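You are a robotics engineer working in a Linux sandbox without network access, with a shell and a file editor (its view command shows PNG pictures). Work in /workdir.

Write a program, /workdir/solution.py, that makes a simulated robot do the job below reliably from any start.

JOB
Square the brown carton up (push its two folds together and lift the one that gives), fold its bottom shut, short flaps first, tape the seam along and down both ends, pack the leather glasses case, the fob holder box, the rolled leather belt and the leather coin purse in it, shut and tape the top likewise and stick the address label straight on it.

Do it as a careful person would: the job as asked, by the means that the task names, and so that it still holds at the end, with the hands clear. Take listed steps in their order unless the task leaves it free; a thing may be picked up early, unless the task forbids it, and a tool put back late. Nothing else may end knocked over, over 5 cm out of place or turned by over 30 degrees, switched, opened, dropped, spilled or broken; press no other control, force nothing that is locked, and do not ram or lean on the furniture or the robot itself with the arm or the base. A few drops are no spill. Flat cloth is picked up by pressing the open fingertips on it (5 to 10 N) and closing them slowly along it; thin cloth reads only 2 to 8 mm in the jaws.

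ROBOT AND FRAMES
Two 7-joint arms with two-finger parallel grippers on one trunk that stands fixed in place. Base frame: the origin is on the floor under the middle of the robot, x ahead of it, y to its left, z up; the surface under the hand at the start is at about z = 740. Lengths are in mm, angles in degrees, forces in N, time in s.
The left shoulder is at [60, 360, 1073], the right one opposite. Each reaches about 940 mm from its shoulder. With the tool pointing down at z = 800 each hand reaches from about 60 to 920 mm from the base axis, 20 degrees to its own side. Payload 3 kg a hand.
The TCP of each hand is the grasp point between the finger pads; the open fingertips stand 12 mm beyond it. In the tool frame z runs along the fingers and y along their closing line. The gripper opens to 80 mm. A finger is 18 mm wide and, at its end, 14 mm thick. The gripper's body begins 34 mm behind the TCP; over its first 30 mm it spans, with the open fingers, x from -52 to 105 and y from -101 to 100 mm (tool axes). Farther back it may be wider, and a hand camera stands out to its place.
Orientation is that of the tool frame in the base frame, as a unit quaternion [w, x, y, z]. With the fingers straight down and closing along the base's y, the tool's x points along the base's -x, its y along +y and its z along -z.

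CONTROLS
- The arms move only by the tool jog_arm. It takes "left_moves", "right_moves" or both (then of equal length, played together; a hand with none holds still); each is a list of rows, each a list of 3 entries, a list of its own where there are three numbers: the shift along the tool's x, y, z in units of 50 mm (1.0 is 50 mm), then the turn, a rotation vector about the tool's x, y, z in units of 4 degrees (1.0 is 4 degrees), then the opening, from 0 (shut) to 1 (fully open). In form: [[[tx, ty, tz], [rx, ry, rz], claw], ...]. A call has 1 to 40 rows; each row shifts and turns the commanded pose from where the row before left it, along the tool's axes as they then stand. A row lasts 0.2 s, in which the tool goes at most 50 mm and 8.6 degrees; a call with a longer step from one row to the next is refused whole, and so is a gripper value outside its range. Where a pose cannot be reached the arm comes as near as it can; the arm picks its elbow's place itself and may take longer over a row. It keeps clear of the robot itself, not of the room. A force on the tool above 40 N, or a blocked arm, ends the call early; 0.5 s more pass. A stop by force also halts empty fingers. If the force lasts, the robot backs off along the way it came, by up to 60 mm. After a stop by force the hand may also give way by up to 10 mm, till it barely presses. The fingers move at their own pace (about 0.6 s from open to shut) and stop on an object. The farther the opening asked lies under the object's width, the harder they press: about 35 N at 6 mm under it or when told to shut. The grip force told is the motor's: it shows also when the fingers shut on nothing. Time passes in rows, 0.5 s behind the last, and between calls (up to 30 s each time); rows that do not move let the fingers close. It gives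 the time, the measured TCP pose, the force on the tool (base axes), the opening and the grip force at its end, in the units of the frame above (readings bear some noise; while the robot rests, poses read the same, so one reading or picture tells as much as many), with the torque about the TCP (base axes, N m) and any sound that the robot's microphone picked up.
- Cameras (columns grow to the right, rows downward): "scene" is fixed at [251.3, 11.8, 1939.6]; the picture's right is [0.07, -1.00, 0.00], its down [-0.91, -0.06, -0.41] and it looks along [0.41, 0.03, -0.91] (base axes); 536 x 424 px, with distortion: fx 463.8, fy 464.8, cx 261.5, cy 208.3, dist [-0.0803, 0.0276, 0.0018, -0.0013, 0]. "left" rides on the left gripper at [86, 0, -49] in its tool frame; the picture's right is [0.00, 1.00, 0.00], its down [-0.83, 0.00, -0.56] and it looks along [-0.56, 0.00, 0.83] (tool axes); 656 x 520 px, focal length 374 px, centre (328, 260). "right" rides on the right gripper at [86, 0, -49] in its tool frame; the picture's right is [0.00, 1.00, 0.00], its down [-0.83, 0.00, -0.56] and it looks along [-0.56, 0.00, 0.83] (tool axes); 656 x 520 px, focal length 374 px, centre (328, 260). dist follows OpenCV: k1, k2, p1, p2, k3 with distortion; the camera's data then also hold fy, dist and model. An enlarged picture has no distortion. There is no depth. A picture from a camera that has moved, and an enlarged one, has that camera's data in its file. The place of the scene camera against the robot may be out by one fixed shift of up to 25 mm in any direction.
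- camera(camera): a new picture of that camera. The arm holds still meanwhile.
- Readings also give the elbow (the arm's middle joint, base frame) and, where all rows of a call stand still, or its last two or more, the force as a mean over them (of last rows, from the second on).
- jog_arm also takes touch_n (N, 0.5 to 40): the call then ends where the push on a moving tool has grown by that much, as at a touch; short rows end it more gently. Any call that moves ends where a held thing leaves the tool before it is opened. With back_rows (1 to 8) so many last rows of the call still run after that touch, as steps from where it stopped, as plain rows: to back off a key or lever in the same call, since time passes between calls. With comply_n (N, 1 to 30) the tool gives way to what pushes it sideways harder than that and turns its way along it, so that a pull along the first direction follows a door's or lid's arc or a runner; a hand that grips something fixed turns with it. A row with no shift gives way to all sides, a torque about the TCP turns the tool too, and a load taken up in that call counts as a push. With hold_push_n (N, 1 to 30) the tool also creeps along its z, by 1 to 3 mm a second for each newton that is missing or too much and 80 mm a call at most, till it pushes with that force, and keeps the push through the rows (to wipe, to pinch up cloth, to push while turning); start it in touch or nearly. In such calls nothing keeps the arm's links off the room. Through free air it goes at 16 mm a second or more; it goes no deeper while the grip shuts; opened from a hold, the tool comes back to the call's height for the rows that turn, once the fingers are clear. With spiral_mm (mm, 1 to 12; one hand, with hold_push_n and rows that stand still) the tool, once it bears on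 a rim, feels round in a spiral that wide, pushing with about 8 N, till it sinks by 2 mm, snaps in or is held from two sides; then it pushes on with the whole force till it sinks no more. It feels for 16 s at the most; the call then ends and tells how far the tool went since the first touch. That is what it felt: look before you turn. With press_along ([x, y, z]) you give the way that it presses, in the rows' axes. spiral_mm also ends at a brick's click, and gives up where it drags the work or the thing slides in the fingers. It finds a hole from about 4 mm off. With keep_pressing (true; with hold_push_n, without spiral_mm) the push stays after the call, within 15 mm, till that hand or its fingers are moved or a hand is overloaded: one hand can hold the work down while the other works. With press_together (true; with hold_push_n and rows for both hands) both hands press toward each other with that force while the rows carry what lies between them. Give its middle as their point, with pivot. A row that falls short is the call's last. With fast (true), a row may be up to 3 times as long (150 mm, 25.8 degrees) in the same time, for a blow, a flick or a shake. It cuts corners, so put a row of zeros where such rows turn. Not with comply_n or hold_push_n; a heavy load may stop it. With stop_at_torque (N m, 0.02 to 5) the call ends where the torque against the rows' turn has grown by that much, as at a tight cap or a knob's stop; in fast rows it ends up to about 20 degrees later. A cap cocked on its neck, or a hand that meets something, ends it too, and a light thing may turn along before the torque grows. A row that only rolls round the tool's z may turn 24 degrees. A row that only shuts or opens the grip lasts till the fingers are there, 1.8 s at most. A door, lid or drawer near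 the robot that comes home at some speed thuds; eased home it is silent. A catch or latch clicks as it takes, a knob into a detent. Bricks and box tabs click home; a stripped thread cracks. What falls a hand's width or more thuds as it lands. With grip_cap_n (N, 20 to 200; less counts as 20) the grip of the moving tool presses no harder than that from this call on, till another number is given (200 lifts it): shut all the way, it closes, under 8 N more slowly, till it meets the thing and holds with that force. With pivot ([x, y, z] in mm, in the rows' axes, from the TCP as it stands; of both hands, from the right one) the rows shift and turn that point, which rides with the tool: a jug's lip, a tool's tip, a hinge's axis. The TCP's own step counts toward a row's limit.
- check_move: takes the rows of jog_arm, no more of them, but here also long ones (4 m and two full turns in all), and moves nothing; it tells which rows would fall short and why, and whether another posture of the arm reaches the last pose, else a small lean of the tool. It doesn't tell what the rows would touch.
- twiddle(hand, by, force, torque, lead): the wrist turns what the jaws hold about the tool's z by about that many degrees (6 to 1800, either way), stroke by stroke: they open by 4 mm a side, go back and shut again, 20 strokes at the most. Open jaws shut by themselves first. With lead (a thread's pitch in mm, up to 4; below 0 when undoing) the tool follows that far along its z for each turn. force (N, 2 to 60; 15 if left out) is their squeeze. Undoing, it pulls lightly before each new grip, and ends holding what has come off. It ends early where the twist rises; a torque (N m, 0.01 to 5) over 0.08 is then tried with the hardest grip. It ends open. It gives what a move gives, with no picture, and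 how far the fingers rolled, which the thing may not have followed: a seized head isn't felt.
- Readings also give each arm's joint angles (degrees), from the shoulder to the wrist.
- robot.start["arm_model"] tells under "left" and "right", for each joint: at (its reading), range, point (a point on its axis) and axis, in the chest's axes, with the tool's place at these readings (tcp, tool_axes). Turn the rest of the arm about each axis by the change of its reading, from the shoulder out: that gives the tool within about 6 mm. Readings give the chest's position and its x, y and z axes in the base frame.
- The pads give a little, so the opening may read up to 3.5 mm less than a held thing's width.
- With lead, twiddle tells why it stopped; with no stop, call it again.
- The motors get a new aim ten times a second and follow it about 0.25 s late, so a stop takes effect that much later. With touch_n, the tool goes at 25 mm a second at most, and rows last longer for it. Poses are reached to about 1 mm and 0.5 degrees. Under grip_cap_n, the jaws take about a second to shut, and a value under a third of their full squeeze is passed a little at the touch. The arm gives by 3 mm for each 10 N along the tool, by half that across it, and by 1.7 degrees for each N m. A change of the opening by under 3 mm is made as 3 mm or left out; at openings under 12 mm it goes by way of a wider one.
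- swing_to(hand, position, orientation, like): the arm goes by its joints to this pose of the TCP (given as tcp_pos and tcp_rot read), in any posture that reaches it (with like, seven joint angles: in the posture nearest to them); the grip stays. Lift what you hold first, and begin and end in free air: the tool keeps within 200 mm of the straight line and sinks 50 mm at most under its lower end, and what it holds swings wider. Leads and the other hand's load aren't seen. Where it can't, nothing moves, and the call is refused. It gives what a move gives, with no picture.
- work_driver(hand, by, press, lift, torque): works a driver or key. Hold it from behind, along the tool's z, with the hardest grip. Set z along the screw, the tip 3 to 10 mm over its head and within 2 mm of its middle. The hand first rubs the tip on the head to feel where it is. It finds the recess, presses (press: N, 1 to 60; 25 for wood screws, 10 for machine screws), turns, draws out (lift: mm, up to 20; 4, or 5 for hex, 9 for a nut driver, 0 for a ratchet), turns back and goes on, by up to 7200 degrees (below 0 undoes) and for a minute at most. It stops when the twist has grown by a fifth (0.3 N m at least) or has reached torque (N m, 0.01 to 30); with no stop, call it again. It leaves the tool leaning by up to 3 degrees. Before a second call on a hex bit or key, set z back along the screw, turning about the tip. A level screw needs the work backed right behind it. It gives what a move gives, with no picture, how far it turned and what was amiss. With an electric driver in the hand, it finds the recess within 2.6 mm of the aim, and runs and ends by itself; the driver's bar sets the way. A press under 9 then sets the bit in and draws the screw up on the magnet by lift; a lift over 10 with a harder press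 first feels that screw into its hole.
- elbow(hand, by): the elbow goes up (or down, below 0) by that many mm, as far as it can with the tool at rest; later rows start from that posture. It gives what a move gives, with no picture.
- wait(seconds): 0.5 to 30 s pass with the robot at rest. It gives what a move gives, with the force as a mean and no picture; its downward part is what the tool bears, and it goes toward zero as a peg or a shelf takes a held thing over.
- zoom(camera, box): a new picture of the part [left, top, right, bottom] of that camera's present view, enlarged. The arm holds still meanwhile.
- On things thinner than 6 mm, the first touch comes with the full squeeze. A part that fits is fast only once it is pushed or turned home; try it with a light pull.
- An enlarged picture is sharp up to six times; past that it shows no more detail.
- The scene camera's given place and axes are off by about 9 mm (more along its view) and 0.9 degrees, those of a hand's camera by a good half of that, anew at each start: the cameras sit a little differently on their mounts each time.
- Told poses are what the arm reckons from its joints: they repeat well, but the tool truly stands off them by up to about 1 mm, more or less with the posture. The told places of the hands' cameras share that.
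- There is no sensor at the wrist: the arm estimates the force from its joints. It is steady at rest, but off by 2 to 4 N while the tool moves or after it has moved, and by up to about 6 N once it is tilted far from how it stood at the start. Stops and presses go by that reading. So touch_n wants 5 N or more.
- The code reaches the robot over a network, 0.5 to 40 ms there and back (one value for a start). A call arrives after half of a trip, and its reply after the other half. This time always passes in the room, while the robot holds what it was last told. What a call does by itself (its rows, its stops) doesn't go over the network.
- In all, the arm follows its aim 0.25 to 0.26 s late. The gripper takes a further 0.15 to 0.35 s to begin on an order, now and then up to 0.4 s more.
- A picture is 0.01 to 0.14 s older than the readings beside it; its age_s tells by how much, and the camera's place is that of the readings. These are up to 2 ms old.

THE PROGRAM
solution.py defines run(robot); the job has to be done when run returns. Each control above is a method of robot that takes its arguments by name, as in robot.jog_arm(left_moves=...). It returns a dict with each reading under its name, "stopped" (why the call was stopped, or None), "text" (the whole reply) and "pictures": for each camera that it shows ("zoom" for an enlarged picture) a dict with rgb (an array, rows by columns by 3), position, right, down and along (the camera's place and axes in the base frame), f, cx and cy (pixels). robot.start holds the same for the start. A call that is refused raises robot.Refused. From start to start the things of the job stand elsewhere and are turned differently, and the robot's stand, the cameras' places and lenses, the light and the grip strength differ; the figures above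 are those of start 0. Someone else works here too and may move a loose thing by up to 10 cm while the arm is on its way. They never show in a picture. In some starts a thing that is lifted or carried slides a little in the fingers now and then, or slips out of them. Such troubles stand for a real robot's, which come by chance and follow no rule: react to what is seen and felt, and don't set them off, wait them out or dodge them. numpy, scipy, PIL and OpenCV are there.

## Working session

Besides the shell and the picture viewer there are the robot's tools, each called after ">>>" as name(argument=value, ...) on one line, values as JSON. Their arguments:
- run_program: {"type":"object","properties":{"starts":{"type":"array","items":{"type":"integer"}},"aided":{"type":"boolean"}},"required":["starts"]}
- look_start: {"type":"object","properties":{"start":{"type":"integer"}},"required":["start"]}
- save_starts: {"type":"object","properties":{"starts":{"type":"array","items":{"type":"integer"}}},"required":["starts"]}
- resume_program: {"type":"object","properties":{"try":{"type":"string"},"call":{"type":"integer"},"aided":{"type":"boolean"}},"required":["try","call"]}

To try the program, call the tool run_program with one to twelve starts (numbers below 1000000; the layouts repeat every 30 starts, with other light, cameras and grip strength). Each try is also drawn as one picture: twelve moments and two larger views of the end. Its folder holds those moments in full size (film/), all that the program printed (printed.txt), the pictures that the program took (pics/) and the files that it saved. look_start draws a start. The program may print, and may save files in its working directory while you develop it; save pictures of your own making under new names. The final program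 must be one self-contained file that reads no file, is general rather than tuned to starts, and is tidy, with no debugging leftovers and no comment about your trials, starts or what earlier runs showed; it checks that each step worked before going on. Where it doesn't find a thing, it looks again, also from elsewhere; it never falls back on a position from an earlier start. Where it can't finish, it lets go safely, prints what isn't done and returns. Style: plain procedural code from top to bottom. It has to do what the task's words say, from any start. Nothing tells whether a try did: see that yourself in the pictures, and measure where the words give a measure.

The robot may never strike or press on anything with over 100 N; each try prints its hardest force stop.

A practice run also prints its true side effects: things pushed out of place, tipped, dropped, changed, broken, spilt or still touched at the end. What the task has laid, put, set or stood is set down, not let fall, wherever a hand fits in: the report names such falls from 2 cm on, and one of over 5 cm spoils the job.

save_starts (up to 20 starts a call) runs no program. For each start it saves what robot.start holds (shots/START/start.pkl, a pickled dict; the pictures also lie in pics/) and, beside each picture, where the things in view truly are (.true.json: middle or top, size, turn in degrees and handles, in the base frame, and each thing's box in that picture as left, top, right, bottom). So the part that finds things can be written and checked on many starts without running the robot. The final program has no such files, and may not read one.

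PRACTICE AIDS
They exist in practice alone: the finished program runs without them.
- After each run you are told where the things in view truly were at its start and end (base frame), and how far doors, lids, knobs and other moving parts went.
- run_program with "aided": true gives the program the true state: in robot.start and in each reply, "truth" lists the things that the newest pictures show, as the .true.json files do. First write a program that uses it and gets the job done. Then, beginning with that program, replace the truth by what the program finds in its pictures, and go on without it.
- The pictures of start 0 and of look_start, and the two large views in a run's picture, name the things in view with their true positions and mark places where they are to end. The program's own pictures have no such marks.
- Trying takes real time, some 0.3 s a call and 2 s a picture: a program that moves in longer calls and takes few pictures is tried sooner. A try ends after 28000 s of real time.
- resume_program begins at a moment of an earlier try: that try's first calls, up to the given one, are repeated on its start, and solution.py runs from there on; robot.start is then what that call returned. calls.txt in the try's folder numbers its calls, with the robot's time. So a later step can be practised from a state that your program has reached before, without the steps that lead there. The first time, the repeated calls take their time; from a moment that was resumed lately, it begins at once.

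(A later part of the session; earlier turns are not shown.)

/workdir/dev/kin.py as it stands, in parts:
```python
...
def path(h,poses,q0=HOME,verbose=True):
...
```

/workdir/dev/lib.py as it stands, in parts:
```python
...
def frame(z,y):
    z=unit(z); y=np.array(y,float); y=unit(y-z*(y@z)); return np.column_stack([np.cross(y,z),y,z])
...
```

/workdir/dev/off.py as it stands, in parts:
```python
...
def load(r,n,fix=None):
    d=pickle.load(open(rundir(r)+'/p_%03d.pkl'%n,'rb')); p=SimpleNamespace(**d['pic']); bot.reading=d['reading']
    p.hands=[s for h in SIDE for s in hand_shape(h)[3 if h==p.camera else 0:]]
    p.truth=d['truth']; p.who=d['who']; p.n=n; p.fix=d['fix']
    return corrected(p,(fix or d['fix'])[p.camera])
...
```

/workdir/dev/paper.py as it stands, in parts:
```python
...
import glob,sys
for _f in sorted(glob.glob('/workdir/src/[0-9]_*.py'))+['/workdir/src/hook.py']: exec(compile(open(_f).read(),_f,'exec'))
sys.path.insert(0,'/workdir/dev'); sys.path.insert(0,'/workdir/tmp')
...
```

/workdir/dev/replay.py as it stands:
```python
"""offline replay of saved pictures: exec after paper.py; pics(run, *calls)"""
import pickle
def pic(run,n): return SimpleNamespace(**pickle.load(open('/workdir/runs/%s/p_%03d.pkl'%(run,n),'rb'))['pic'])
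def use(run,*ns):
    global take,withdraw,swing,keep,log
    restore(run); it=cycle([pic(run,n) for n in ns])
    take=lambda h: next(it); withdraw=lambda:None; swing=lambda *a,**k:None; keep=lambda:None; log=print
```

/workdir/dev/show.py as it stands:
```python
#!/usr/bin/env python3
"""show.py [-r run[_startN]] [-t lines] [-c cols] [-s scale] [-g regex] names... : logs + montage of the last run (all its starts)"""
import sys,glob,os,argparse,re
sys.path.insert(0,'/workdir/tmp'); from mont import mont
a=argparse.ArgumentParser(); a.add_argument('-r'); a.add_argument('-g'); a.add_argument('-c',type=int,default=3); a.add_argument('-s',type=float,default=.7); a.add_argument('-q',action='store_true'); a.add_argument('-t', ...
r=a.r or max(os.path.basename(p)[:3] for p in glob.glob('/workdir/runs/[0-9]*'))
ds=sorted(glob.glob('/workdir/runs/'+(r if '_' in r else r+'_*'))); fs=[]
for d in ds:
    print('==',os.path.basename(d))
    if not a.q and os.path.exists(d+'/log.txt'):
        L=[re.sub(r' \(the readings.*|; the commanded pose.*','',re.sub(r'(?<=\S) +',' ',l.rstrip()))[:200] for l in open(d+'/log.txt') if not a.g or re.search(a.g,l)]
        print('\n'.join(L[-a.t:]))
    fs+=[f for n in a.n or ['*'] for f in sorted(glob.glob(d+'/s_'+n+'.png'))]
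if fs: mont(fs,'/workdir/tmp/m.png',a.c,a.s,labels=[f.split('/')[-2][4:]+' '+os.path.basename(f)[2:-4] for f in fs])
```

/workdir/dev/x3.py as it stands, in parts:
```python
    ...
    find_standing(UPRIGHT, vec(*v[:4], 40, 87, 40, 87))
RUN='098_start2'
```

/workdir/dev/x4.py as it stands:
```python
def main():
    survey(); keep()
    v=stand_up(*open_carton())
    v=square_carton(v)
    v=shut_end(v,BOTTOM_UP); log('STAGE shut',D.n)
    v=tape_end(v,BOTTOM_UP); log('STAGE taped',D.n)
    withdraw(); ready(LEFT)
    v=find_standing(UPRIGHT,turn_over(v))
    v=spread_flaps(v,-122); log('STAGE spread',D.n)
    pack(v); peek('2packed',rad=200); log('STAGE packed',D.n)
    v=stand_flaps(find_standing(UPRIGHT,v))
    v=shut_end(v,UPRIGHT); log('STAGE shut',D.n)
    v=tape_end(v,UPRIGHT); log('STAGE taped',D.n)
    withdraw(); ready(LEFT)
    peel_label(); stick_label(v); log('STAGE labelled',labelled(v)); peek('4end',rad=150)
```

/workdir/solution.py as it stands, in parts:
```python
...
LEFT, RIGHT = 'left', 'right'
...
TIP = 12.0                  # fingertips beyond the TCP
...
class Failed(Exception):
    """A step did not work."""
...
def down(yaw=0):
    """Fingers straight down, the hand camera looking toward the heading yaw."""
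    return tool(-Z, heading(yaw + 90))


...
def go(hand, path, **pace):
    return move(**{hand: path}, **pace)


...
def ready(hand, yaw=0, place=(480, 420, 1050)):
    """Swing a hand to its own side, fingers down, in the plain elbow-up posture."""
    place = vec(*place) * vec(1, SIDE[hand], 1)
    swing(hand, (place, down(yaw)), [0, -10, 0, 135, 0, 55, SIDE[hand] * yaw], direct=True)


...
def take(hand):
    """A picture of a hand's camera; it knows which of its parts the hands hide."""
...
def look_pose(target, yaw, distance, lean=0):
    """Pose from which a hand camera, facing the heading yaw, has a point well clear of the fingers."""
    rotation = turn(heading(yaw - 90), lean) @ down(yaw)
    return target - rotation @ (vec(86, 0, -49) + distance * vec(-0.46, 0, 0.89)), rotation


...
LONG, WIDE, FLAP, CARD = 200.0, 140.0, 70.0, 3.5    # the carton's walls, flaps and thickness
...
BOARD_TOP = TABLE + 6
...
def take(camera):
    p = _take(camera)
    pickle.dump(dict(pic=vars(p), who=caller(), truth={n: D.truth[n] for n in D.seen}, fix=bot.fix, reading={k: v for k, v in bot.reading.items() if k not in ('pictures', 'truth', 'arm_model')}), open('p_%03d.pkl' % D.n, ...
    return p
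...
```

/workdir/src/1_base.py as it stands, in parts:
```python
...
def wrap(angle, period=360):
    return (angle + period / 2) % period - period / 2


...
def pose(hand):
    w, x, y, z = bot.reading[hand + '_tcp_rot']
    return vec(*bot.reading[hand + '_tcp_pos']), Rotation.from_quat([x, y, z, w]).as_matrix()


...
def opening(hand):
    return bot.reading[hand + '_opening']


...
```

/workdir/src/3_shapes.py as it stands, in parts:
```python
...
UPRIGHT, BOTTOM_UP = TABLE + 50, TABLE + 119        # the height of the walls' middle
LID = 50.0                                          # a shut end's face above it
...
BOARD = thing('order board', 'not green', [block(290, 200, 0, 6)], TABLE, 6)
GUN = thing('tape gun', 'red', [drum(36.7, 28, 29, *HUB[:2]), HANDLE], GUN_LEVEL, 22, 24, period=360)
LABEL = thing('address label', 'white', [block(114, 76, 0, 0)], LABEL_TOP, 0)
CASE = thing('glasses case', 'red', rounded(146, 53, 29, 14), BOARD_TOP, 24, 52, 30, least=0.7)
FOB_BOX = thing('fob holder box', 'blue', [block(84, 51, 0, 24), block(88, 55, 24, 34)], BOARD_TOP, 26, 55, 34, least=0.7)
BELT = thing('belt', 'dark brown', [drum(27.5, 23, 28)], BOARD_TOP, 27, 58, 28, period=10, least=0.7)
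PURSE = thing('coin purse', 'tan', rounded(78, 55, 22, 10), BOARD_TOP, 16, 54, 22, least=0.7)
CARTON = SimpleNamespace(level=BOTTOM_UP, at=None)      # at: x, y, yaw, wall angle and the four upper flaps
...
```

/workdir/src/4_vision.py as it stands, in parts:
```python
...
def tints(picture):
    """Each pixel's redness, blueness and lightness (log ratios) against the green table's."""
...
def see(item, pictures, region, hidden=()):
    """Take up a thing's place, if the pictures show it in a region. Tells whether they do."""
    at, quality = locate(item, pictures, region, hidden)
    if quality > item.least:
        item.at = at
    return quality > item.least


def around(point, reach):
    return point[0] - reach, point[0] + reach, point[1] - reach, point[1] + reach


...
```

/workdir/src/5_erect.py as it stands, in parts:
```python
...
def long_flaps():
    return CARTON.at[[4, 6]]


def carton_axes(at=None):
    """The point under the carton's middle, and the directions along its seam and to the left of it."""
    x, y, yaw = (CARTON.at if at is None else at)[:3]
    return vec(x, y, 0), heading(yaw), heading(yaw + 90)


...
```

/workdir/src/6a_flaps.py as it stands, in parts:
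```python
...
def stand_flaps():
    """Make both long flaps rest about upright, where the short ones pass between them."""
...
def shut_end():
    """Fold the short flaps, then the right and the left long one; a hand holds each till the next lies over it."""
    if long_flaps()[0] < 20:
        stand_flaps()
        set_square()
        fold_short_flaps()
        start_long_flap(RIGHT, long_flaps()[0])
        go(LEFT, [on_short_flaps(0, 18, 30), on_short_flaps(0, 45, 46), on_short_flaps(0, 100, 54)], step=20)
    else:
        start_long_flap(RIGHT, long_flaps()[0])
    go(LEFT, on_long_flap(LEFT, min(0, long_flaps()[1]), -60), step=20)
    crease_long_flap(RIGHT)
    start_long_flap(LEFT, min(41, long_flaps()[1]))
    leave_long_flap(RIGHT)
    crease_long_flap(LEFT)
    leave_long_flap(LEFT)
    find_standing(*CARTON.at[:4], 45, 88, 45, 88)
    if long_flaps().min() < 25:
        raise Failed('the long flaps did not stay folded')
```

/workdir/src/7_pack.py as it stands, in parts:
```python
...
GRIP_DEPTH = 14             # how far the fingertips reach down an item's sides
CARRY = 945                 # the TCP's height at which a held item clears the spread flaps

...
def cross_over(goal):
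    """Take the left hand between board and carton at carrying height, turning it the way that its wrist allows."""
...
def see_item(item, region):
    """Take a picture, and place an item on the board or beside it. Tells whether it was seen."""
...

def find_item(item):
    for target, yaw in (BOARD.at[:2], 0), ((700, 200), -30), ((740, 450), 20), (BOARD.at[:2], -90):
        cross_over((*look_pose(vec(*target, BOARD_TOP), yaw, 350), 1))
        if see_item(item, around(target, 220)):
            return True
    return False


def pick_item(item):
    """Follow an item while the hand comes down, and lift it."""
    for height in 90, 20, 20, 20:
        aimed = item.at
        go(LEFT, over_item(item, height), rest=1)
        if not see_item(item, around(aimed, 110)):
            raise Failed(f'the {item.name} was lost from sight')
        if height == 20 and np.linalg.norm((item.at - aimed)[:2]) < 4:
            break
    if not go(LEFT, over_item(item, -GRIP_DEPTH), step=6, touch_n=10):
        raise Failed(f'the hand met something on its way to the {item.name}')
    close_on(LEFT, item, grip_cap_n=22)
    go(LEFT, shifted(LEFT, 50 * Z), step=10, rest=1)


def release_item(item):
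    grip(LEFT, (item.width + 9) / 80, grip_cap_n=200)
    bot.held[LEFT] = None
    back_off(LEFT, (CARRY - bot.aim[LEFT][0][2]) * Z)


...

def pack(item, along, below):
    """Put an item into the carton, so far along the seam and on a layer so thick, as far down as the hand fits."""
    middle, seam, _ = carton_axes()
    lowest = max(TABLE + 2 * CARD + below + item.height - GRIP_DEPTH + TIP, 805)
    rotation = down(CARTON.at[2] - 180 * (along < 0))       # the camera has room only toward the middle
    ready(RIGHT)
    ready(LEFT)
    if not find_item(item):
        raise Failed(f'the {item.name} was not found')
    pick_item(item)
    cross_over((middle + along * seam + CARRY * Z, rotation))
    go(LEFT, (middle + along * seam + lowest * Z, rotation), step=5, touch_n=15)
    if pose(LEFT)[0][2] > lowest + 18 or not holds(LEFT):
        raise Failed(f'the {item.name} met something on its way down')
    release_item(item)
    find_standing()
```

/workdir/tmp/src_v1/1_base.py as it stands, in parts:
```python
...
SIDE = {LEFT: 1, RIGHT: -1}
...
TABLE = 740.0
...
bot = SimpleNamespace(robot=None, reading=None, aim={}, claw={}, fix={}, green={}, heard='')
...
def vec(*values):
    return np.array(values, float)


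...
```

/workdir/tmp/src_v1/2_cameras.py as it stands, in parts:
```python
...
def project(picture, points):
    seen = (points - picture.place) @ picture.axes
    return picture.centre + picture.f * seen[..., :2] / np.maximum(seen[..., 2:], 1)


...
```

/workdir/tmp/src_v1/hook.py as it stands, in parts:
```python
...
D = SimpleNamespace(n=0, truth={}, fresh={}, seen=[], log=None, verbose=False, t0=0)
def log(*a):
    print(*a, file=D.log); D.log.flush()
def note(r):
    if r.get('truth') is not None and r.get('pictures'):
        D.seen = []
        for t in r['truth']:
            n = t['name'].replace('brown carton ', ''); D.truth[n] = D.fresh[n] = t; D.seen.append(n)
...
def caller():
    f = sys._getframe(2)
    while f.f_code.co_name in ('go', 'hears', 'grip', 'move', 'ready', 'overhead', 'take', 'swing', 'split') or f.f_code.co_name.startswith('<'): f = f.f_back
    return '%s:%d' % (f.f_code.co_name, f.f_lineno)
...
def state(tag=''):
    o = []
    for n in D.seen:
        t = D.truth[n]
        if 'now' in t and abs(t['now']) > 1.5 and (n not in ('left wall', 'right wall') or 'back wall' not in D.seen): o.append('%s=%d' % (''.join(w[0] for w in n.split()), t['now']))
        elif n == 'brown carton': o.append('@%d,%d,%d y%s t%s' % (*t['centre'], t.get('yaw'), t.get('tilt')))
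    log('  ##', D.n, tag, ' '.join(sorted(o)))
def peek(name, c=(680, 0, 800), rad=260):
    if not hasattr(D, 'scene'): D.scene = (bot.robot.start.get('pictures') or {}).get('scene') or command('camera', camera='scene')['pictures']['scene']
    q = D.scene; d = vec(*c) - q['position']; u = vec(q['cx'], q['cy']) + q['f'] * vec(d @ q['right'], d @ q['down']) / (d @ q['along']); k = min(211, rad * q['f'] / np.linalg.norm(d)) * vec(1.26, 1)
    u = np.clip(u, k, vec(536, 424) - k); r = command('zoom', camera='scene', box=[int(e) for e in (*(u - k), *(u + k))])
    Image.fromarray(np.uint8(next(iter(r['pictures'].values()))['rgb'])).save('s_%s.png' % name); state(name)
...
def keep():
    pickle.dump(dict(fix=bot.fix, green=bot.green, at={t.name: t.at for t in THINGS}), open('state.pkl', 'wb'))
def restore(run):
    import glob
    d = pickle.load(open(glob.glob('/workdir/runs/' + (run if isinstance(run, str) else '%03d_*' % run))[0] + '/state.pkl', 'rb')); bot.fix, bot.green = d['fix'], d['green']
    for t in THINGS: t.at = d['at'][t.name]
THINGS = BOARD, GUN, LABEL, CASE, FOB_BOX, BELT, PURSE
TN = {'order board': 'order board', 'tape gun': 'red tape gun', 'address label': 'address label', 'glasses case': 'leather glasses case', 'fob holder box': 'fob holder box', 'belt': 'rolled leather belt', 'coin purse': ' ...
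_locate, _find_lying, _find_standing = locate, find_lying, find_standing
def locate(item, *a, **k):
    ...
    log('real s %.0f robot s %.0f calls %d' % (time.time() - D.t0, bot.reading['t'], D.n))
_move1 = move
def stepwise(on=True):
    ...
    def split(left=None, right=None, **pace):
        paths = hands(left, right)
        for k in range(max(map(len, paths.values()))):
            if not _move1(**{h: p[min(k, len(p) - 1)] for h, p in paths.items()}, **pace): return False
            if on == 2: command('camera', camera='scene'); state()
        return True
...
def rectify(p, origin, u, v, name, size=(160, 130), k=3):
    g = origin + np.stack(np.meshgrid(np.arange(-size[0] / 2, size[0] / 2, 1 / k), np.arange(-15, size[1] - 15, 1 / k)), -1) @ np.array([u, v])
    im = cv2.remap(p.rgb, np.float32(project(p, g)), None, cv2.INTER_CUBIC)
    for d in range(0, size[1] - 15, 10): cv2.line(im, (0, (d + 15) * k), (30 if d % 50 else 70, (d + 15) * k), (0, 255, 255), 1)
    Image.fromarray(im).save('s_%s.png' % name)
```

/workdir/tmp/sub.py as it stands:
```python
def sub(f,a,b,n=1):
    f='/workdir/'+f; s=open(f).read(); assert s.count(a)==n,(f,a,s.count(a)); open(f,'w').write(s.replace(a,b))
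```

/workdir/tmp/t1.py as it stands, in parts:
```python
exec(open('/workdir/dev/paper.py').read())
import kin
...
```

View /workdir/tmp/m.png

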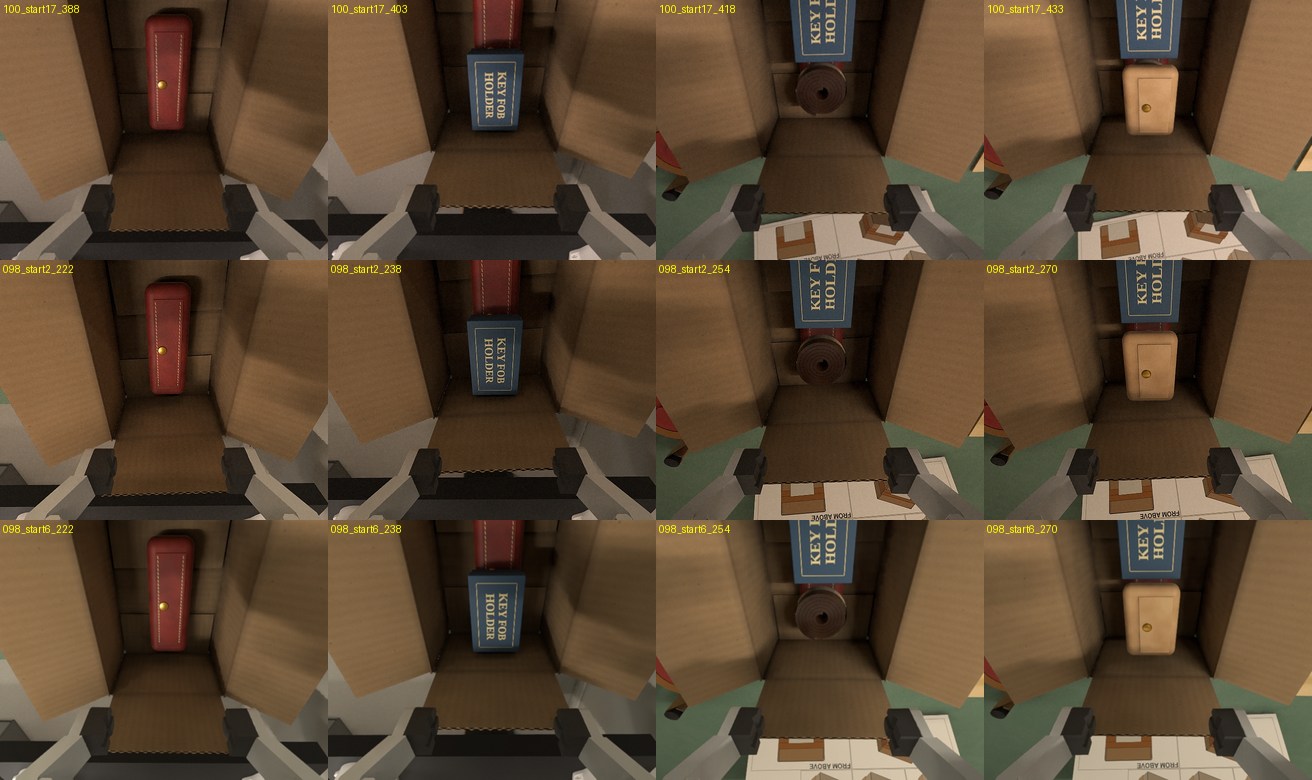

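```bash
cd /workdir; sed -i 's#src/\[0-9\]_\*.py#src/[0-9]*.py#' dev/mk.sh dev/paper.py; python3 - <<'E'
import sys; sys.path.insert(0,'/workdir/tmp')
from sub import sub
s=open('/workdir/src/hook.py').read()
a=s.index("_locate, _find_lying"); b=s.index("_move1 = move")
s=s[:a]+'''_locate, _find_lying, _find_standing, _agreement = locate, find_lying, find_standing, agreement
def agreement(*a):
    D.q = _agreement(*a); D.qs.append(D.q); return D.q
D.qs = []
def locate(item, *a, **k):
    at, q = _locate(item, *a, **k); t = D.truth.get(TN[item.name])
    log('  see', D.n, item.name, at, 'q%.1f' % q, *(['err', vec(*(at[:2] - t['centre'][:2]), wrap(at[2] - t['yaw'] - (90 if item in (BOARD, LABEL) else 0), item.period) * (item is not BELT))] if t else []))
    return at, q
def find_lying():
    D.qs = []; v = _find_lying(); t = D.truth.get('brown carton'); keep()
    log('  see', D.n, 'lying', v, 'q%.1f' % max(D.qs))
    return v
def find_standing(*a):
    D.fresh = {}; _find_standing(*a); v = CARTON.at; t = D.fresh; keep(); o = []
    for a, b in (('brown carton', 'back wall'), ('left wall', 'right wall')):
        if a in t and b in t: o = ['err', v[:2] - (vec(*t[a]['centre']) + t[b]['centre'])[:2] / 2]
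    if 'brown carton' in t: o += ['yaw %.1f' % wrap(v[2] - t['brown carton']['yaw'], 180)]
    if 'back wall' in t: o += ['ang %.0f' % (180 - t['back wall']['now'])]
    log('  see', D.n, 'standing', np.round(v).astype(int), 'q%.1f' % D.q, *o, *['%s=%d' % (''.join(w[0] for w in n.split()[:2]), t[n]['now']) for n in sorted(t) if 'flap' in n and abs(t[n]['now']) > 2])
_print = print
def print(*a, **k):
    _print(*a, **k)
    if not k and D.log:
        log('RETRY' if a[0].startswith('While') else 'END', D.n, a[0][:150])
        if a[0].startswith('While') and D.truth: peek('retry%d' % D.n, rad=400)
_held_hub, _taped, _persist, _run = held_hub, taped, persist, run
def held_hub():
    h = _held_hub()
    if sys._getframe(1).f_code.co_name == 'gun_slid': log('  slip', D.n, (h != D.hub).sum())
    D.hub = h; return h
def taped(depth):
    def prof(frame, event, arg):
        if event == 'return' and frame.f_code is _taped.__code__: D.found = frame.f_locals.get('found', [0])
    sys.setprofile(prof)
    try: ok = _taped(depth)
    finally: sys.setprofile(None)
    log('  taped', D.n, ok, np.round(100 * vec(*D.found)).astype(int))
    import glob
    middle, seam, left = carton_axes(); tag = 'T' if CARTON.level == UPRIGHT else 'B'
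    for f, e, name in zip(sorted(glob.glob('p_*.pkl'))[-2:], (1, -1), ('far', 'near')):
        rectify(SimpleNamespace(**pickle.load(open(f, 'rb'))['pic']), middle + (CARTON.level + LID) * Z + e * 103.5 * seam, e * left, -Z, name + tag, k=2)
    return ok
def persist(name, *a):
    ok = _persist(name, *a); keep(); log('STAGE', D.n, name, ok); return ok
def dev_begin(robot):
    D.log = open('log.txt', 'w'); D.t0 = time.time()
    bot.robot, bot.reading = robot, robot.start; note(robot.start)
    for h in SIDE:
        bot.aim[h] = pose(h); bot.claw[h] = 0 if robot.start[h + '_gripper_force'] > 5 else min(1, opening(h) / 80); bot.held[h] = None
    bot.fix = {c: np.zeros(6) for c in SIDE}
def steps(first, last=99):
    for st in STEPS[first:last]:
        if not persist(*st): return False
    return True
def run(robot):
    dev_begin(robot)
    try: main()
    except Failed as e:
        log('FAILED', e); peek('fail', rad=400)
    log('real s %.0f robot s %.0f calls %d' % (time.time() - D.t0, bot.reading['t'], D.n))
'''+s[b:]
s=s.replace("""    pickle.dump(dict(fix=bot.fix, green=bot.green, at={t.name: t.at for t in THINGS}), open('state.pkl', 'wb'))""",
"""    for f in 'state.pkl', 'state_%03d.pkl' % D.n: pickle.dump(dict(fix=bot.fix, green=bot.green, at={t.name: t.at for t in THINGS}, home=GUN.home, carton=vars(CARTON)), open(f, 'wb'))""")
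s=s.replace("def restore(run):","def restore(run, n=None):").replace("+ '/state.pkl', 'rb'))","+ ('/state_%03d.pkl' % n if n else '/state.pkl'), 'rb'))")
s=s.replace("    for t in THINGS: t.at = d['at'][t.name]\n","    for t in THINGS: t.at = d['at'][t.name]\n    GUN.home = d.get('home'); vars(CARTON).update(d.get('carton', {}))\n")
s=s.replace("'ready', 'overhead',","'ready', 'close_on', 'back_off',")
open('/workdir/src/hook.py','w').write(s)
open('/workdir/dev/x4.py','w').write("def main():\n    _run(bot.robot); peek('4end',rad=150)\n")
exec(open('/workdir/dev/paper.py').read()); exec(open('/workdir/dev/replay.py').read())
for run_,ns in ('100_start17',(388,403,418,433)),('098_start2',(222,238,254,270)),('098_start6',(222,238,254,270)):
    use(run_,*ns)
    for n,item,below in zip(ns,(CASE,FOB_BOX,BELT,PURSE),(0,30,30,58)):
        item.level=TABLE+7+below; p=pic(run_,n); locate(item,[p],around((650,-36),90))
        r,b,l=tints(p); u=np.int32(project(p,vec(650+{0:-7,1:-45,2:38,3:42}[ns.index(n)],-25,item.level+item.height))); w=np.int32(project(p,vec(660,-36-50,747)))
        print('     ',np.round([r[u[1],u[0]],b[u[1],u[0]],l[u[1],u[0]]],2).tolist(),np.round([r[w[1],w[0]],b[w[1],w[0]],l[w[1],w[0]]],2).tolist())
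E
```

```text
  see 0 glasses case [640.4 -37.5  -1.1] q1.6
      [0.5199999809265137, -0.10000000149011612, -0.23000000417232513] [0.3700000047683716, -0.11999999731779099, -0.47999998927116394]
  see 0 fob holder box [601.3 -35.2   0.1] q1.8
      [0.18000000715255737, 0.09000000357627869, 0.2800000011920929] [0.5299999713897705, -0.49000000953674316, -1.7699999809265137]
  see 0 belt [683.1 -39.2   0. ] q1.4
      [0.49000000953674316, -0.019999999552965164, -0.9700000286102295] [0.5099999904632568, -0.3400000035762787, -1.309999942779541]
  see 0 coin purse [693.7 -34.1   0.7] q1.7
      [0.4000000059604645, -0.1599999964237213, 0.3400000035762787] [0.47999998927116394, -0.3199999928474426, -1.2300000190734863]
  see 0 glasses case [639.7 -36.4  -0.1] q1.7
      [0.5400000214576721, -0.25, -0.3499999940395355] [0.3799999952316284, -0.11999999731779099, -0.38999998569488525]
  see 0 fob holder box [601.6 -35.5  -0.1] q1.9
      [0.10999999940395355, 0.18000000715255737, -0.07000000029802322] [0.6399999856948853, -0.4000000059604645, -1.9700000286102295]
  see 0 belt [688.1 -38.2   0. ] q1.2
      [0.47999998927116394, -0.09000000357627869, -1.2300000190734863] [0.5099999904632568, -0.36000001430511475, -1.409999966621399]
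  see 0 coin purse [694.1 -35.    0.7] q1.6
      [0.41999998688697815, -0.1599999964237213, 0.30000001192092896] [0.5400000214576721, -0.3400000035762787, -1.3200000524520874]
  see 0 glasses case [637.7 -37.   -1.2] q1.7
      [0.6399999856948853, -0.019999999552965164, -0.14000000059604645] [0.38999998569488525, -0.12999999523162842, -0.3100000023841858]
  see 0 fob holder box [598.4 -34.5  -0.7] q1.8
      [0.2199999988079071, 0.009999999776482582, 0.5400000214576721] [0.4699999988079071, -0.27000001072883606, -1.2699999809265137]
  see 0 belt [682.4 -38.    0. ] q1.5
      [0.47999998927116394, -0.07000000029802322, -0.9300000071525574] [0.4099999964237213, -0.1899999976158142, -0.6399999856948853]
  see 0 coin purse [686.3 -33.7  -0.7] q1.7
      [0.4099999964237213, -0.1599999964237213, 0.33000001311302185] [0.4000000059604645, -0.15000000596046448, -0.6000000238418579]
```

```bash
cd /workdir; python3 - <<'E'
import sys; sys.path.insert(0,'/workdir/tmp')
from sub import sub
f='src/7_pack.py'
s=open(f).read()
a=s.index('def pack(')
s=s[:a]+'''def packed(item, below):
    """Look down from over the carton whether an item lies in it, on a layer so thick or on its floor."""
    (x, y), picture = CARTON.at[:2], take(LEFT)
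    for layer in below, 0:
        item.level = FLOOR + layer
        if see(item, [picture], (x - 80, x + 80, y - 50, y + 50)):
            return True
    return False


def pack(item, along, below):
    """Put an item into the carton, so far along the seam and on a layer so thick, as far down as the hand fits."""
    middle, seam, _ = carton_axes()
    lowest = max(FLOOR + below + item.height - GRIP_DEPTH + TIP, 805)

    def at(height):
        """The hand's camera has room only toward the carton's middle."""
        return middle + along * seam + height * Z, down(CARTON.at[2] - 180 * (along < 0))

    if item.home is not None:       # it has been taken before, and may have slipped out over the carton
        cross_over(at(CARRY + 50))
        if packed(item, below):
            return
    pick_item(item)
    cross_over(at(CARRY))
    go(LEFT, at(lowest), step=5, touch_n=15)
    if pose(LEFT)[0][2] > lowest + 18:
        raise Failed(f'the {item.name} met something on its way down')
    release_item(item)
    if not packed(item, below):
        raise Failed(f'the {item.name} was not seen in the carton')


'''
a=s.index('def find_item('); b=s.index('    for height in 90')
s=s[:a]+'''def pick_item(item):
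    """Find an item, follow it while the hand comes down, and lift it."""
    item.level = BOARD_TOP
    if bot.aim[LEFT][0][2] > CARRY + 10:
        ready(RIGHT)
        ready(LEFT)
    for target, yaw in (BOARD.at[:2], 0), ((700, 200), -30), ((740, 450), 20), (BOARD.at[:2], -90):
        cross_over((*look_pose(vec(*target, BOARD_TOP), yaw, 350), 1))
        if see_item(item, around(target, 220)):
            break
    else:
        raise Failed(f'the {item.name} was not found')
'''+s[b:]
s=s.replace("CARRY = 945 ","FLOOR = TABLE + 2 * CARD    # inside the carton\nCARRY = 945 ")
s=s.replace('''    if bot.aim[LEFT][0][2] > CARRY + 10:
        ready(RIGHT)
        ready(LEFT)
''','')
s=s.replace('''    if item.home is not None:       # it has''','''    ready(RIGHT)
    ready(LEFT)
    if item.home is not None:       # it has''')
open(f,'w').write(s)
sub('src/6a_flaps.py','''    if long_flaps()[0] < 20:
        stand_flaps()''','''    if long_flaps()[0] < 20:
        if CARTON.level == UPRIGHT:
            find_standing()
        stand_flaps()''')
E
dev/mk.sh dev/x4.py; python3 -m pyflakes solution.py 2>/dev/null | head
```

```text
(no output)
```

>>> run_program(starts=[4,8,11,13], aided=true)

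```text
start 4: the program ran to its end; ended at 1042 s after 455 calls; force stops 2, the hardest at 40 N; side effects: order label is still touched; picture: runs/105_start4/film.png
truly, at the start (base frame, mm): brown carton middle [712.0, 93.0, 742.0], turned -81.0 degrees; leather glasses case middle [825.0, 335.0, 761.0], turned -93.0 degrees; brown carton inside top [670.0, 86.0, 813.0], turned -81.0 degrees; fob holder box middle [730.0, 335.0, 763.0], turned -86.0 degrees; rolled leather belt middle [635.0, 385.0, 760.0], turned 120.0 degrees; leather coin purse middle [638.0, 285.0, 757.0], turned -2.0 degrees; address label middle [773.0, -411.0, 815.0], turned -112.0 degrees; brown carton back bottom flap middle [650.0, -58.0, 751.0], turned to 0.0 degrees (shut 90.0, open 0.0); brown carton right bottom flap middle [659.0, -88.0, 744.0], turned to -0.0 degrees (shut 90.0, open 0.0); brown carton back wall middle [733.0, -46.0, 751.0], turned to 178.0 degrees (shut 90.0, open 0.0); red tape gun middle [725.0, -253.0, 769.0], turned 3.0 degrees; brown carton front bottom flap middle [629.0, 80.0, 742.0], turned to 0.0 degrees (shut 90.0, open 0.0); brown carton left bottom flap middle [628.0, 110.0, 748.0], turned to 0.0 degrees (shut 90.0, open 0.0); brown carton back top flap middle [816.0, -33.0, 751.0], turned to 0.0 degrees (shut 90.0, open 0.0); brown carton left wall middle [707.0, 122.0, 748.0], turned to 2.0 degrees (shut 90.0, open 0.0)
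truly, at the end (base frame, mm): brown carton middle [649.0, 34.0, 790.0], turned -1.0 degrees; address label middle [671.0, -490.0, 1020.0], turned 106.0 degrees; label feeder middle [797.0, -421.0, 777.0], turned -112.0 degrees; red tape gun middle [727.0, -253.0, 769.0], turned 3.0 degrees; order board middle [730.0, 335.0, 743.0], turned -90.0 degrees; brown carton back wall middle [654.0, -109.0, 790.0], turned to 92.7 degrees (shut 90.0, open 0.0); brown carton back top flap middle [654.0, -74.0, 838.0], turned to 90.3 degrees (shut 90.0, open 0.0)
truly, parts that move: brown carton back bottom flap turns from 90 (shut) to 0 (open) degrees: 0 at the start, -8 to 90.3 on the way, 90 at the end; brown carton right bottom flap turns from 90 (shut) to 0 (open) degrees: -0 at the start, -0 to 118.9 on the way, 89.7 at the end; brown carton back wall turns from 90 (shut) to 0 (open) degrees: 178 at the start, 45 to 178 on the way, 92.7 at the end; brown carton front bottom flap turns from 90 (shut) to 0 (open) degrees: 0 at the start, -5.8 to 90.3 on the way, 90 at the end; brown carton left bottom flap turns from 90 (shut) to 0 (open) degrees: 0 at the start, 0 to 118.3 on the way, 89.7 at the end; brown carton back top flap turns from 90 (shut) to 0 (open) degrees: 0 at the start, -114 to 90.3 on the way, 90.3 at the end; brown carton left wall turns from 90 (shut) to 0 (open) degrees: 2 at the start, 2 to 135 on the way, 87.3 at the end; brown carton left top flap turns from 90 (shut) to 0 (open) degrees: 0 at the start, 0 to 107.5 on the way, 90 at the end
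While trying to open the carton and stand it on end: stopped in row 6 (right hand): the force on the tool passed its limit at 40 N (the readings are from after the stop); the commanded pose is now the measured one
While trying to peel the label: stopped in row 1 (right hand): the force on the tool passed its limit at 40 N (the readings are from after the stop); the commanded pose is now the measured one
While trying to peel the label: the label was not found
While trying to peel the label: the label was not found
While trying to peel the label: the label was not found
While trying to peel the label: the label was not found
Not done: peel the label; stick the label on

start 8: the program ran to its end; ended at 1039 s after 415 calls; force stops 0; side effects: none; picture: runs/105_start8/film.png
truly, at the start (base frame, mm): brown carton middle [746.0, 74.0, 742.0], turned -105.0 degrees; leather glasses case middle [813.0, 312.0, 761.0], turned -92.0 degrees; brown carton inside top [706.0, 85.0, 813.0], turned -105.0 degrees; fob holder box middle [718.0, 310.0, 763.0], turned -85.0 degrees; rolled leather belt middle [623.0, 359.0, 760.0], turned 121.0 degrees; leather coin purse middle [627.0, 259.0, 757.0], turned -1.0 degrees; address label middle [732.0, -425.0, 815.0], turned -78.0 degrees; brown carton back bottom flap middle [629.0, -38.0, 751.0], turned to 0.0 degrees (shut 90.0, open 0.0); brown carton right bottom flap middle [624.0, -68.0, 744.0], turned to -0.0 degrees (shut 90.0, open 0.0); brown carton back wall middle [709.0, -61.0, 751.0], turned to 178.0 degrees (shut 90.0, open 0.0); order board middle [718.0, 310.0, 743.0], turned -89.0 degrees; brown carton front bottom flap middle [666.0, 96.0, 742.0], turned to 0.0 degrees (shut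 90.0, open 0.0); brown carton left bottom flap middle [677.0, 124.0, 748.0], turned to 0.0 degrees (shut 90.0, open 0.0); red tape gun middle [729.0, -243.0, 769.0], turned -5.0 degrees; brown carton back top flap middle [790.0, -83.0, 751.0], turned to 0.0 degrees (shut 90.0, open 0.0); brown carton left wall middle [754.0, 103.0, 748.0], turned to 2.0 degrees (shut 90.0, open 0.0)
truly, at the end (base frame, mm): brown carton middle [651.0, 35.0, 790.0], turned 0.0 degrees; address label middle [661.0, -7.0, 840.0], turned -90.0 degrees; brown carton back top flap middle [657.0, -72.0, 838.0], turned to 90.2 degrees (shut 90.0, open 0.0); brown carton front top flap middle [651.0, 0.0, 838.0], turned to 90.3 degrees (shut 90.0, open 0.0); order board middle [718.0, 310.0, 743.0], turned -89.0 degrees; brown carton left top flap middle [588.0, -35.0, 834.0], turned to 89.9 degrees (shut 90.0, open 0.0); brown carton back wall middle [657.0, -108.0, 790.0], turned to 92.7 degrees (shut 90.0, open 0.0); brown carton right top flap middle [720.0, -38.0, 834.0], turned to 89.9 degrees (shut 90.0, open 0.0); red tape gun middle [730.0, -242.0, 769.0], turned -5.0 degrees; brown carton left wall middle [552.0, -36.0, 790.0], turned to 87.3 degrees (shut 90.0, open 0.0); brown carton right wall middle [756.0, -37.0, 790.0], turned to 87.3 degrees (shut 90.0, open 0.0); label feeder middle [758.0, -420.0, 777.0], turned -78.0 degrees; brown carton left bottom flap middle [588.0, -35.0, 745.0], turned to 89.7 degrees (shut 90.0, open 0.0)
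truly, parts that move: brown carton back bottom flap turns from 90 (shut) to 0 (open) degrees: 0 at the start, -7.1 to 90.3 on the way, 90 at the end; brown carton right bottom flap turns from 90 (shut) to 0 (open) degrees: -0 at the start, -0 to 117.6 on the way, 89.7 at the end; brown carton back wall turns from 90 (shut) to 0 (open) degrees: 178 at the start, 45 to 178 on the way, 92.7 at the end; brown carton front bottom flap turns from 90 (shut) to 0 (open) degrees: 0 at the start, -5.3 to 90.3 on the way, 90 at the end; brown carton left bottom flap turns from 90 (shut) to 0 (open) degrees: 0 at the start, 0 to 119.8 on the way, 89.7 at the end; brown carton back top flap turns from 90 (shut) to 0 (open) degrees: 0 at the start, -114.5 to 90.3 on the way, 90.2 at the end; brown carton left wall turns from 90 (shut) to 0 (open) degrees: 2 at the start, 2 to 135 on the way, 87.3 at the end; brown carton left top flap turns from 90 (shut) to 0 (open) degrees: 0 at the start, -0.3 to 107.5 on the way, 89.9 at the end
While trying to pack the coin purse: the coin purse was not seen in the carton
The carton is packed, taped and labelled.

start 11: the program ran to its end; ended at 1089 s after 468 calls; force stops 0; side effects: order label is still touched; picture: runs/105_start11/film.png
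truly, at the start (base frame, mm): brown carton middle [745.0, 54.0, 742.0], turned -86.0 degrees; leather glasses case middle [825.0, 335.0, 761.0], turned -93.0 degrees; brown carton inside top [703.0, 51.0, 813.0], turned -86.0 degrees; fob holder box middle [730.0, 335.0, 763.0], turned -86.0 degrees; rolled leather belt middle [635.0, 385.0, 760.0], turned 120.0 degrees; leather coin purse middle [638.0, 285.0, 757.0], turned -2.0 degrees; address label middle [796.0, -412.0, 815.0], turned -104.0 degrees; brown carton back bottom flap middle [672.0, -91.0, 751.0], turned to 0.0 degrees (shut 90.0, open 0.0); brown carton right bottom flap middle [677.0, -121.0, 744.0], turned to -0.0 degrees (shut 90.0, open 0.0); red tape gun middle [740.0, -249.0, 769.0], turned 0.0 degrees; brown carton back wall middle [755.0, -85.0, 751.0], turned to 178.0 degrees (shut 90.0, open 0.0); order board middle [730.0, 335.0, 743.0], turned -90.0 degrees; brown carton front bottom flap middle [662.0, 48.0, 742.0], turned to 0.0 degrees (shut 90.0, open 0.0); brown carton left bottom flap middle [664.0, 79.0, 748.0], turned to 0.0 degrees (shut 90.0, open 0.0); brown carton back top flap middle [839.0, -80.0, 751.0], turned to 0.0 degrees (shut 90.0, open 0.0); brown carton left wall middle [743.0, 84.0, 748.0], turned to 2.0 degrees (shut 90.0, open 0.0)
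truly, at the end (base frame, mm): brown carton middle [647.0, 37.0, 790.0], turned 0.0 degrees; address label middle [480.0, -420.0, 1091.0], turned 0.0 degrees; brown carton front top flap middle [647.0, 1.0, 838.0], turned to 90.3 degrees (shut 90.0, open 0.0); brown carton left top flap middle [584.0, -33.0, 834.0], turned to 90.0 degrees (shut 90.0, open 0.0); order board middle [730.0, 335.0, 743.0], turned -90.0 degrees; brown carton right top flap middle [717.0, -36.0, 834.0], turned to 90.0 degrees (shut 90.0, open 0.0); brown carton back top flap middle [654.0, -71.0, 838.0], turned to 90.3 degrees (shut 90.0, open 0.0); brown carton left wall middle [549.0, -35.0, 790.0], turned to 87.3 degrees (shut 90.0, open 0.0)
truly, parts that move: brown carton back bottom flap turns from 90 (shut) to 0 (open) degrees: 0 at the start, -6.8 to 90.3 on the way, 90 at the end; brown carton right bottom flap turns from 90 (shut) to 0 (open) degrees: -0 at the start, -0 to 115.2 on the way, 89.7 at the end; brown carton back wall turns from 90 (shut) to 0 (open) degrees: 178 at the start, 45 to 178 on the way, 92.7 at the end; brown carton front bottom flap turns from 90 (shut) to 0 (open) degrees: 0 at the start, -4.9 to 90.3 on the way, 90 at the end; brown carton left bottom flap turns from 90 (shut) to 0 (open) degrees: 0 at the start, 0 to 120.3 on the way, 89.7 at the end; brown carton back top flap turns from 90 (shut) to 0 (open) degrees: 0 at the start, -113.5 to 90.3 on the way, 90.3 at the end; brown carton left wall turns from 90 (shut) to 0 (open) degrees: 2 at the start, 2 to 135 on the way, 87.3 at the end; brown carton left top flap turns from 90 (shut) to 0 (open) degrees: 0 at the start, 0 to 107.4 on the way, 90 at the end
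While trying to stick the label on: swing_to was refused: it found no way there; nothing moved
While trying to stick the label on: swing_to was refused: it found no way there; nothing moved
While trying to stick the label on: swing_to was refused: it found no way there; nothing moved
While trying to stick the label on: swing_to was refused: it found no way there; nothing moved
While trying to stick the label on: swing_to was refused: it found no way there; nothing moved
Not done: stick the label on

start 13: the program ran to its end; ended at 1017 s after 446 calls; force stops 0; side effects: order label is still touched; picture: runs/105_start13/film.png
truly, at the start (base frame, mm): leather glasses case middle [807.0, 315.0, 761.0], turned -91.0 degrees; brown carton inside top [680.0, 43.0, 813.0], turned -92.0 degrees; fob holder box middle [712.0, 312.0, 763.0], turned -84.0 degrees; rolled leather belt middle [616.0, 360.0, 760.0], turned 122.0 degrees; leather coin purse middle [622.0, 260.0, 757.0], turned 0.0 degrees; address label middle [773.0, -423.0, 815.0], turned -100.0 degrees; brown carton back bottom flap middle [633.0, -96.0, 751.0], turned to 0.0 degrees (shut 90.0, open 0.0); brown carton back wall middle [717.0, -99.0, 751.0], turned to 178.0 degrees (shut 90.0, open 0.0); red tape gun middle [741.0, -277.0, 769.0], turned -1.0 degrees; brown carton back top flap middle [801.0, -102.0, 751.0], turned to 0.0 degrees (shut 90.0, open 0.0); brown carton front bottom flap middle [638.0, 44.0, 742.0], turned to 0.0 degrees (shut 90.0, open 0.0); brown carton left bottom flap middle [643.0, 74.0, 748.0], turned to 0.0 degrees (shut 90.0, open 0.0); brown carton left wall middle [723.0, 71.0, 748.0], turned to 2.0 degrees (shut 90.0, open 0.0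); label feeder middle [798.0, -427.0, 777.0], turned -100.0 degrees; brown carton front top flap middle [806.0, 38.0, 742.0], turned to 0.0 degrees (shut 90.0, open 0.0); brown carton left top flap middle [803.0, 68.0, 748.0], turned to 0.0 degrees (shut 90.0, open 0.0)
truly, at the end (base frame, mm): brown carton middle [647.0, 31.0, 790.0], turned 0.0 degrees; address label middle [482.0, -420.0, 1100.0], turned 0.0 degrees; brown carton front top flap middle [647.0, -5.0, 838.0], turned to 90.3 degrees (shut 90.0, open 0.0); order board middle [712.0, 312.0, 743.0], turned -88.0 degrees; brown carton left top flap middle [584.0, -39.0, 834.0], turned to 90.0 degrees (shut 90.0, open 0.0); brown carton right top flap middle [717.0, -42.0, 834.0], turned to 90.0 degrees (shut 90.0, open 0.0); brown carton back top flap middle [654.0, -77.0, 838.0], turned to 90.3 degrees (shut 90.0, open 0.0); brown carton left wall middle [549.0, -41.0, 790.0], turned to 87.3 degrees (shut 90.0, open 0.0)
truly, parts that move: brown carton back bottom flap turns from 90 (shut) to 0 (open) degrees: 0 at the start, -7 to 90.3 on the way, 90 at the end; brown carton back wall turns from 90 (shut) to 0 (open) degrees: 178 at the start, 45 to 178 on the way, 92.7 at the end; brown carton back top flap turns from 90 (shut) to 0 (open) degrees: 0 at the start, -114.3 to 90.3 on the way, 90.3 at the end; brown carton front bottom flap turns from 90 (shut) to 0 (open) degrees: 0 at the start, -4.6 to 90.3 on the way, 90 at the end; brown carton left bottom flap turns from 90 (shut) to 0 (open) degrees: 0 at the start, 0 to 119.6 on the way, 89.7 at the end; brown carton left wall turns from 90 (shut) to 0 (open) degrees: 2 at the start, 2 to 135 on the way, 87.3 at the end; brown carton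 front top flap turns from 90 (shut) to 0 (open) degrees: 0 at the start, -114.7 to 90.3 on the way, 90.3 at the end; brown carton left top flap turns from 90 (shut) to 0 (open) degrees: 0 at the start, -0.2 to 107.5 on the way, 90 at the end
While trying to pack the coin purse: the coin purse was not seen in the carton
While trying to stick the label on: swing_to was refused: it found no way there; nothing moved
While trying to stick the label on: swing_to was refused: it found no way there; nothing moved
While trying to stick the label on: swing_to was refused: it found no way there; nothing moved
While trying to stick the label on: swing_to was refused: it found no way there; nothing moved
While trying to stick the label on: swing_to was refused: it found no way there; nothing moved
Not done: stick the label on
```

```bash
cd /workdir; python3 dev/show.py -r 105 -t 14 -g 'RETRY|FAIL|!|slip|real|taped|purse' 4end | cut -c1-175
```

```text
== 105_start11
RETRY 413 While trying to stick the label on: swing_to was refused: it found no way there; nothing moved
  ! 424 stick_label:1372 swing_to was refused: it found no way there; nothing moved
  ! 426 stick_label:1372 swing_to was refused: it found no way there; nothing moved
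RETRY 426 While trying to stick the label on: swing_to was refused: it found no way there; nothing moved
  ! 436 stick_label:1372 swing_to was refused: it found no way there; nothing moved
  ! 438 stick_label:1372 swing_to was refused: it found no way there; nothing moved
RETRY 438 While trying to stick the label on: swing_to was refused: it found no way there; nothing moved
  ! 448 stick_label:1372 swing_to was refused: it found no way there; nothing moved
  ! 450 stick_label:1372 swing_to was refused: it found no way there; nothing moved
RETRY 450 While trying to stick the label on: swing_to was refused: it found no way there; nothing moved
  ! 460 stick_label:1372 swing_to was refused: it found no way there; nothing moved
  ! 462 stick_label:1372 swing_to was refused: it found no way there; nothing moved
RETRY 462 While trying to stick the label on: swing_to was refused: it found no way there; nothing moved
real s 1225 robot s 1089 calls 468
== 105_start13
RETRY 391 While trying to stick the label on: swing_to was refused: it found no way there; nothing moved
  ! 402 stick_label:1372 swing_to was refused: it found no way there; nothing moved
  ! 404 stick_label:1372 swing_to was refused: it found no way there; nothing moved
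RETRY 404 While trying to stick the label on: swing_to was refused: it found no way there; nothing moved
  ! 414 stick_label:1372 swing_to was refused: it found no way there; nothing moved
  ! 416 stick_label:1372 swing_to was refused: it found no way there; nothing moved
RETRY 416 While trying to stick the label on: swing_to was refused: it found no way there; nothing moved
  ! 426 stick_label:1372 swing_to was refused: it found no way there; nothing moved
  ! 428 stick_label:1372 swing_to was refused: it found no way there; nothing moved
RETRY 428 While trying to stick the label on: swing_to was refused: it found no way there; nothing moved
  ! 438 stick_label:1372 swing_to was refused: it found no way there; nothing moved
  ! 440 stick_label:1372 swing_to was refused: it found no way there; nothing moved
RETRY 440 While trying to stick the label on: swing_to was refused: it found no way there; nothing moved
real s 1236 robot s 1017 calls 446
== 105_start4
  see 274 coin purse [693.2 -32.9 -0.6] q1.6 err [1.2 1.1 0.4]
STAGE 274 pack the coin purse True
  slip 335 1508
  ! 344 ['heard: snap']
  ! 350 ["stopped in row 14 (right hand): touch
  taped 365 True [ 72 66 64 65 65 66 69 70 71 67 72 65 70 103 98 99]
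  ! 376 ['stopped in row 1 (right hand): the force on the tool passed its limit at 40 N
  FAIL peel_label:1352 [ 53 62 -51 104 122 7 27] [ 732. -394. 838.2] F [-0.7 1.9 -0.5]
RETRY 376 While trying to peel the label: stopped in row 1 (right hand): the force on the tool passed its limit at 40 N
RETRY 394 While trying to peel the label: the label was not found
RETRY 412 While trying to peel the label: the label was not found
RETRY 430 While trying to peel the label: the label was not found
RETRY 448 While trying to peel the label: the label was not found
real s 1162 robot s 1042 calls 455
== 105_start8
  see 257 coin purse [628.7 259.3 -1.7] q1.6 err [ 1.7 0.3 -0.7]
  see 259 coin purse [626.8 260.1 -1.5] q1.6 err [-0.2 1.1 -0.5]
  see 261 coin purse [626.2 259.9 -1.3] q1.6 err [-0.8 0.9 -0.3]
  see 269 coin purse [575.3 -54.5 -90. ] q0.0 err [-120.7 -20.5 -90. ]
  see 269 coin purse [573.3 20.9 -86.7] q0.0 err [-122.7 54.9 -86.7]
RETRY 269 While trying to pack the coin purse: the coin purse was not seen in the carton
  see 283 coin purse [697.5 -32.9 -0.4] q1.7 err [ 1.5 1.1 -0.4]
STAGE 283 pack the coin purse True
  slip 344 1824
  ! 353 ['heard: snap']
  ! 359 ["stopped in row 14 (right hand): touch
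  taped 374 True [59 55 53 54 58 59 60 60 62 59 67 63 65 86 82 80]
END 414 The carton is packed, taped and labelled.
real s 1167 robot s 1039 calls 415
```

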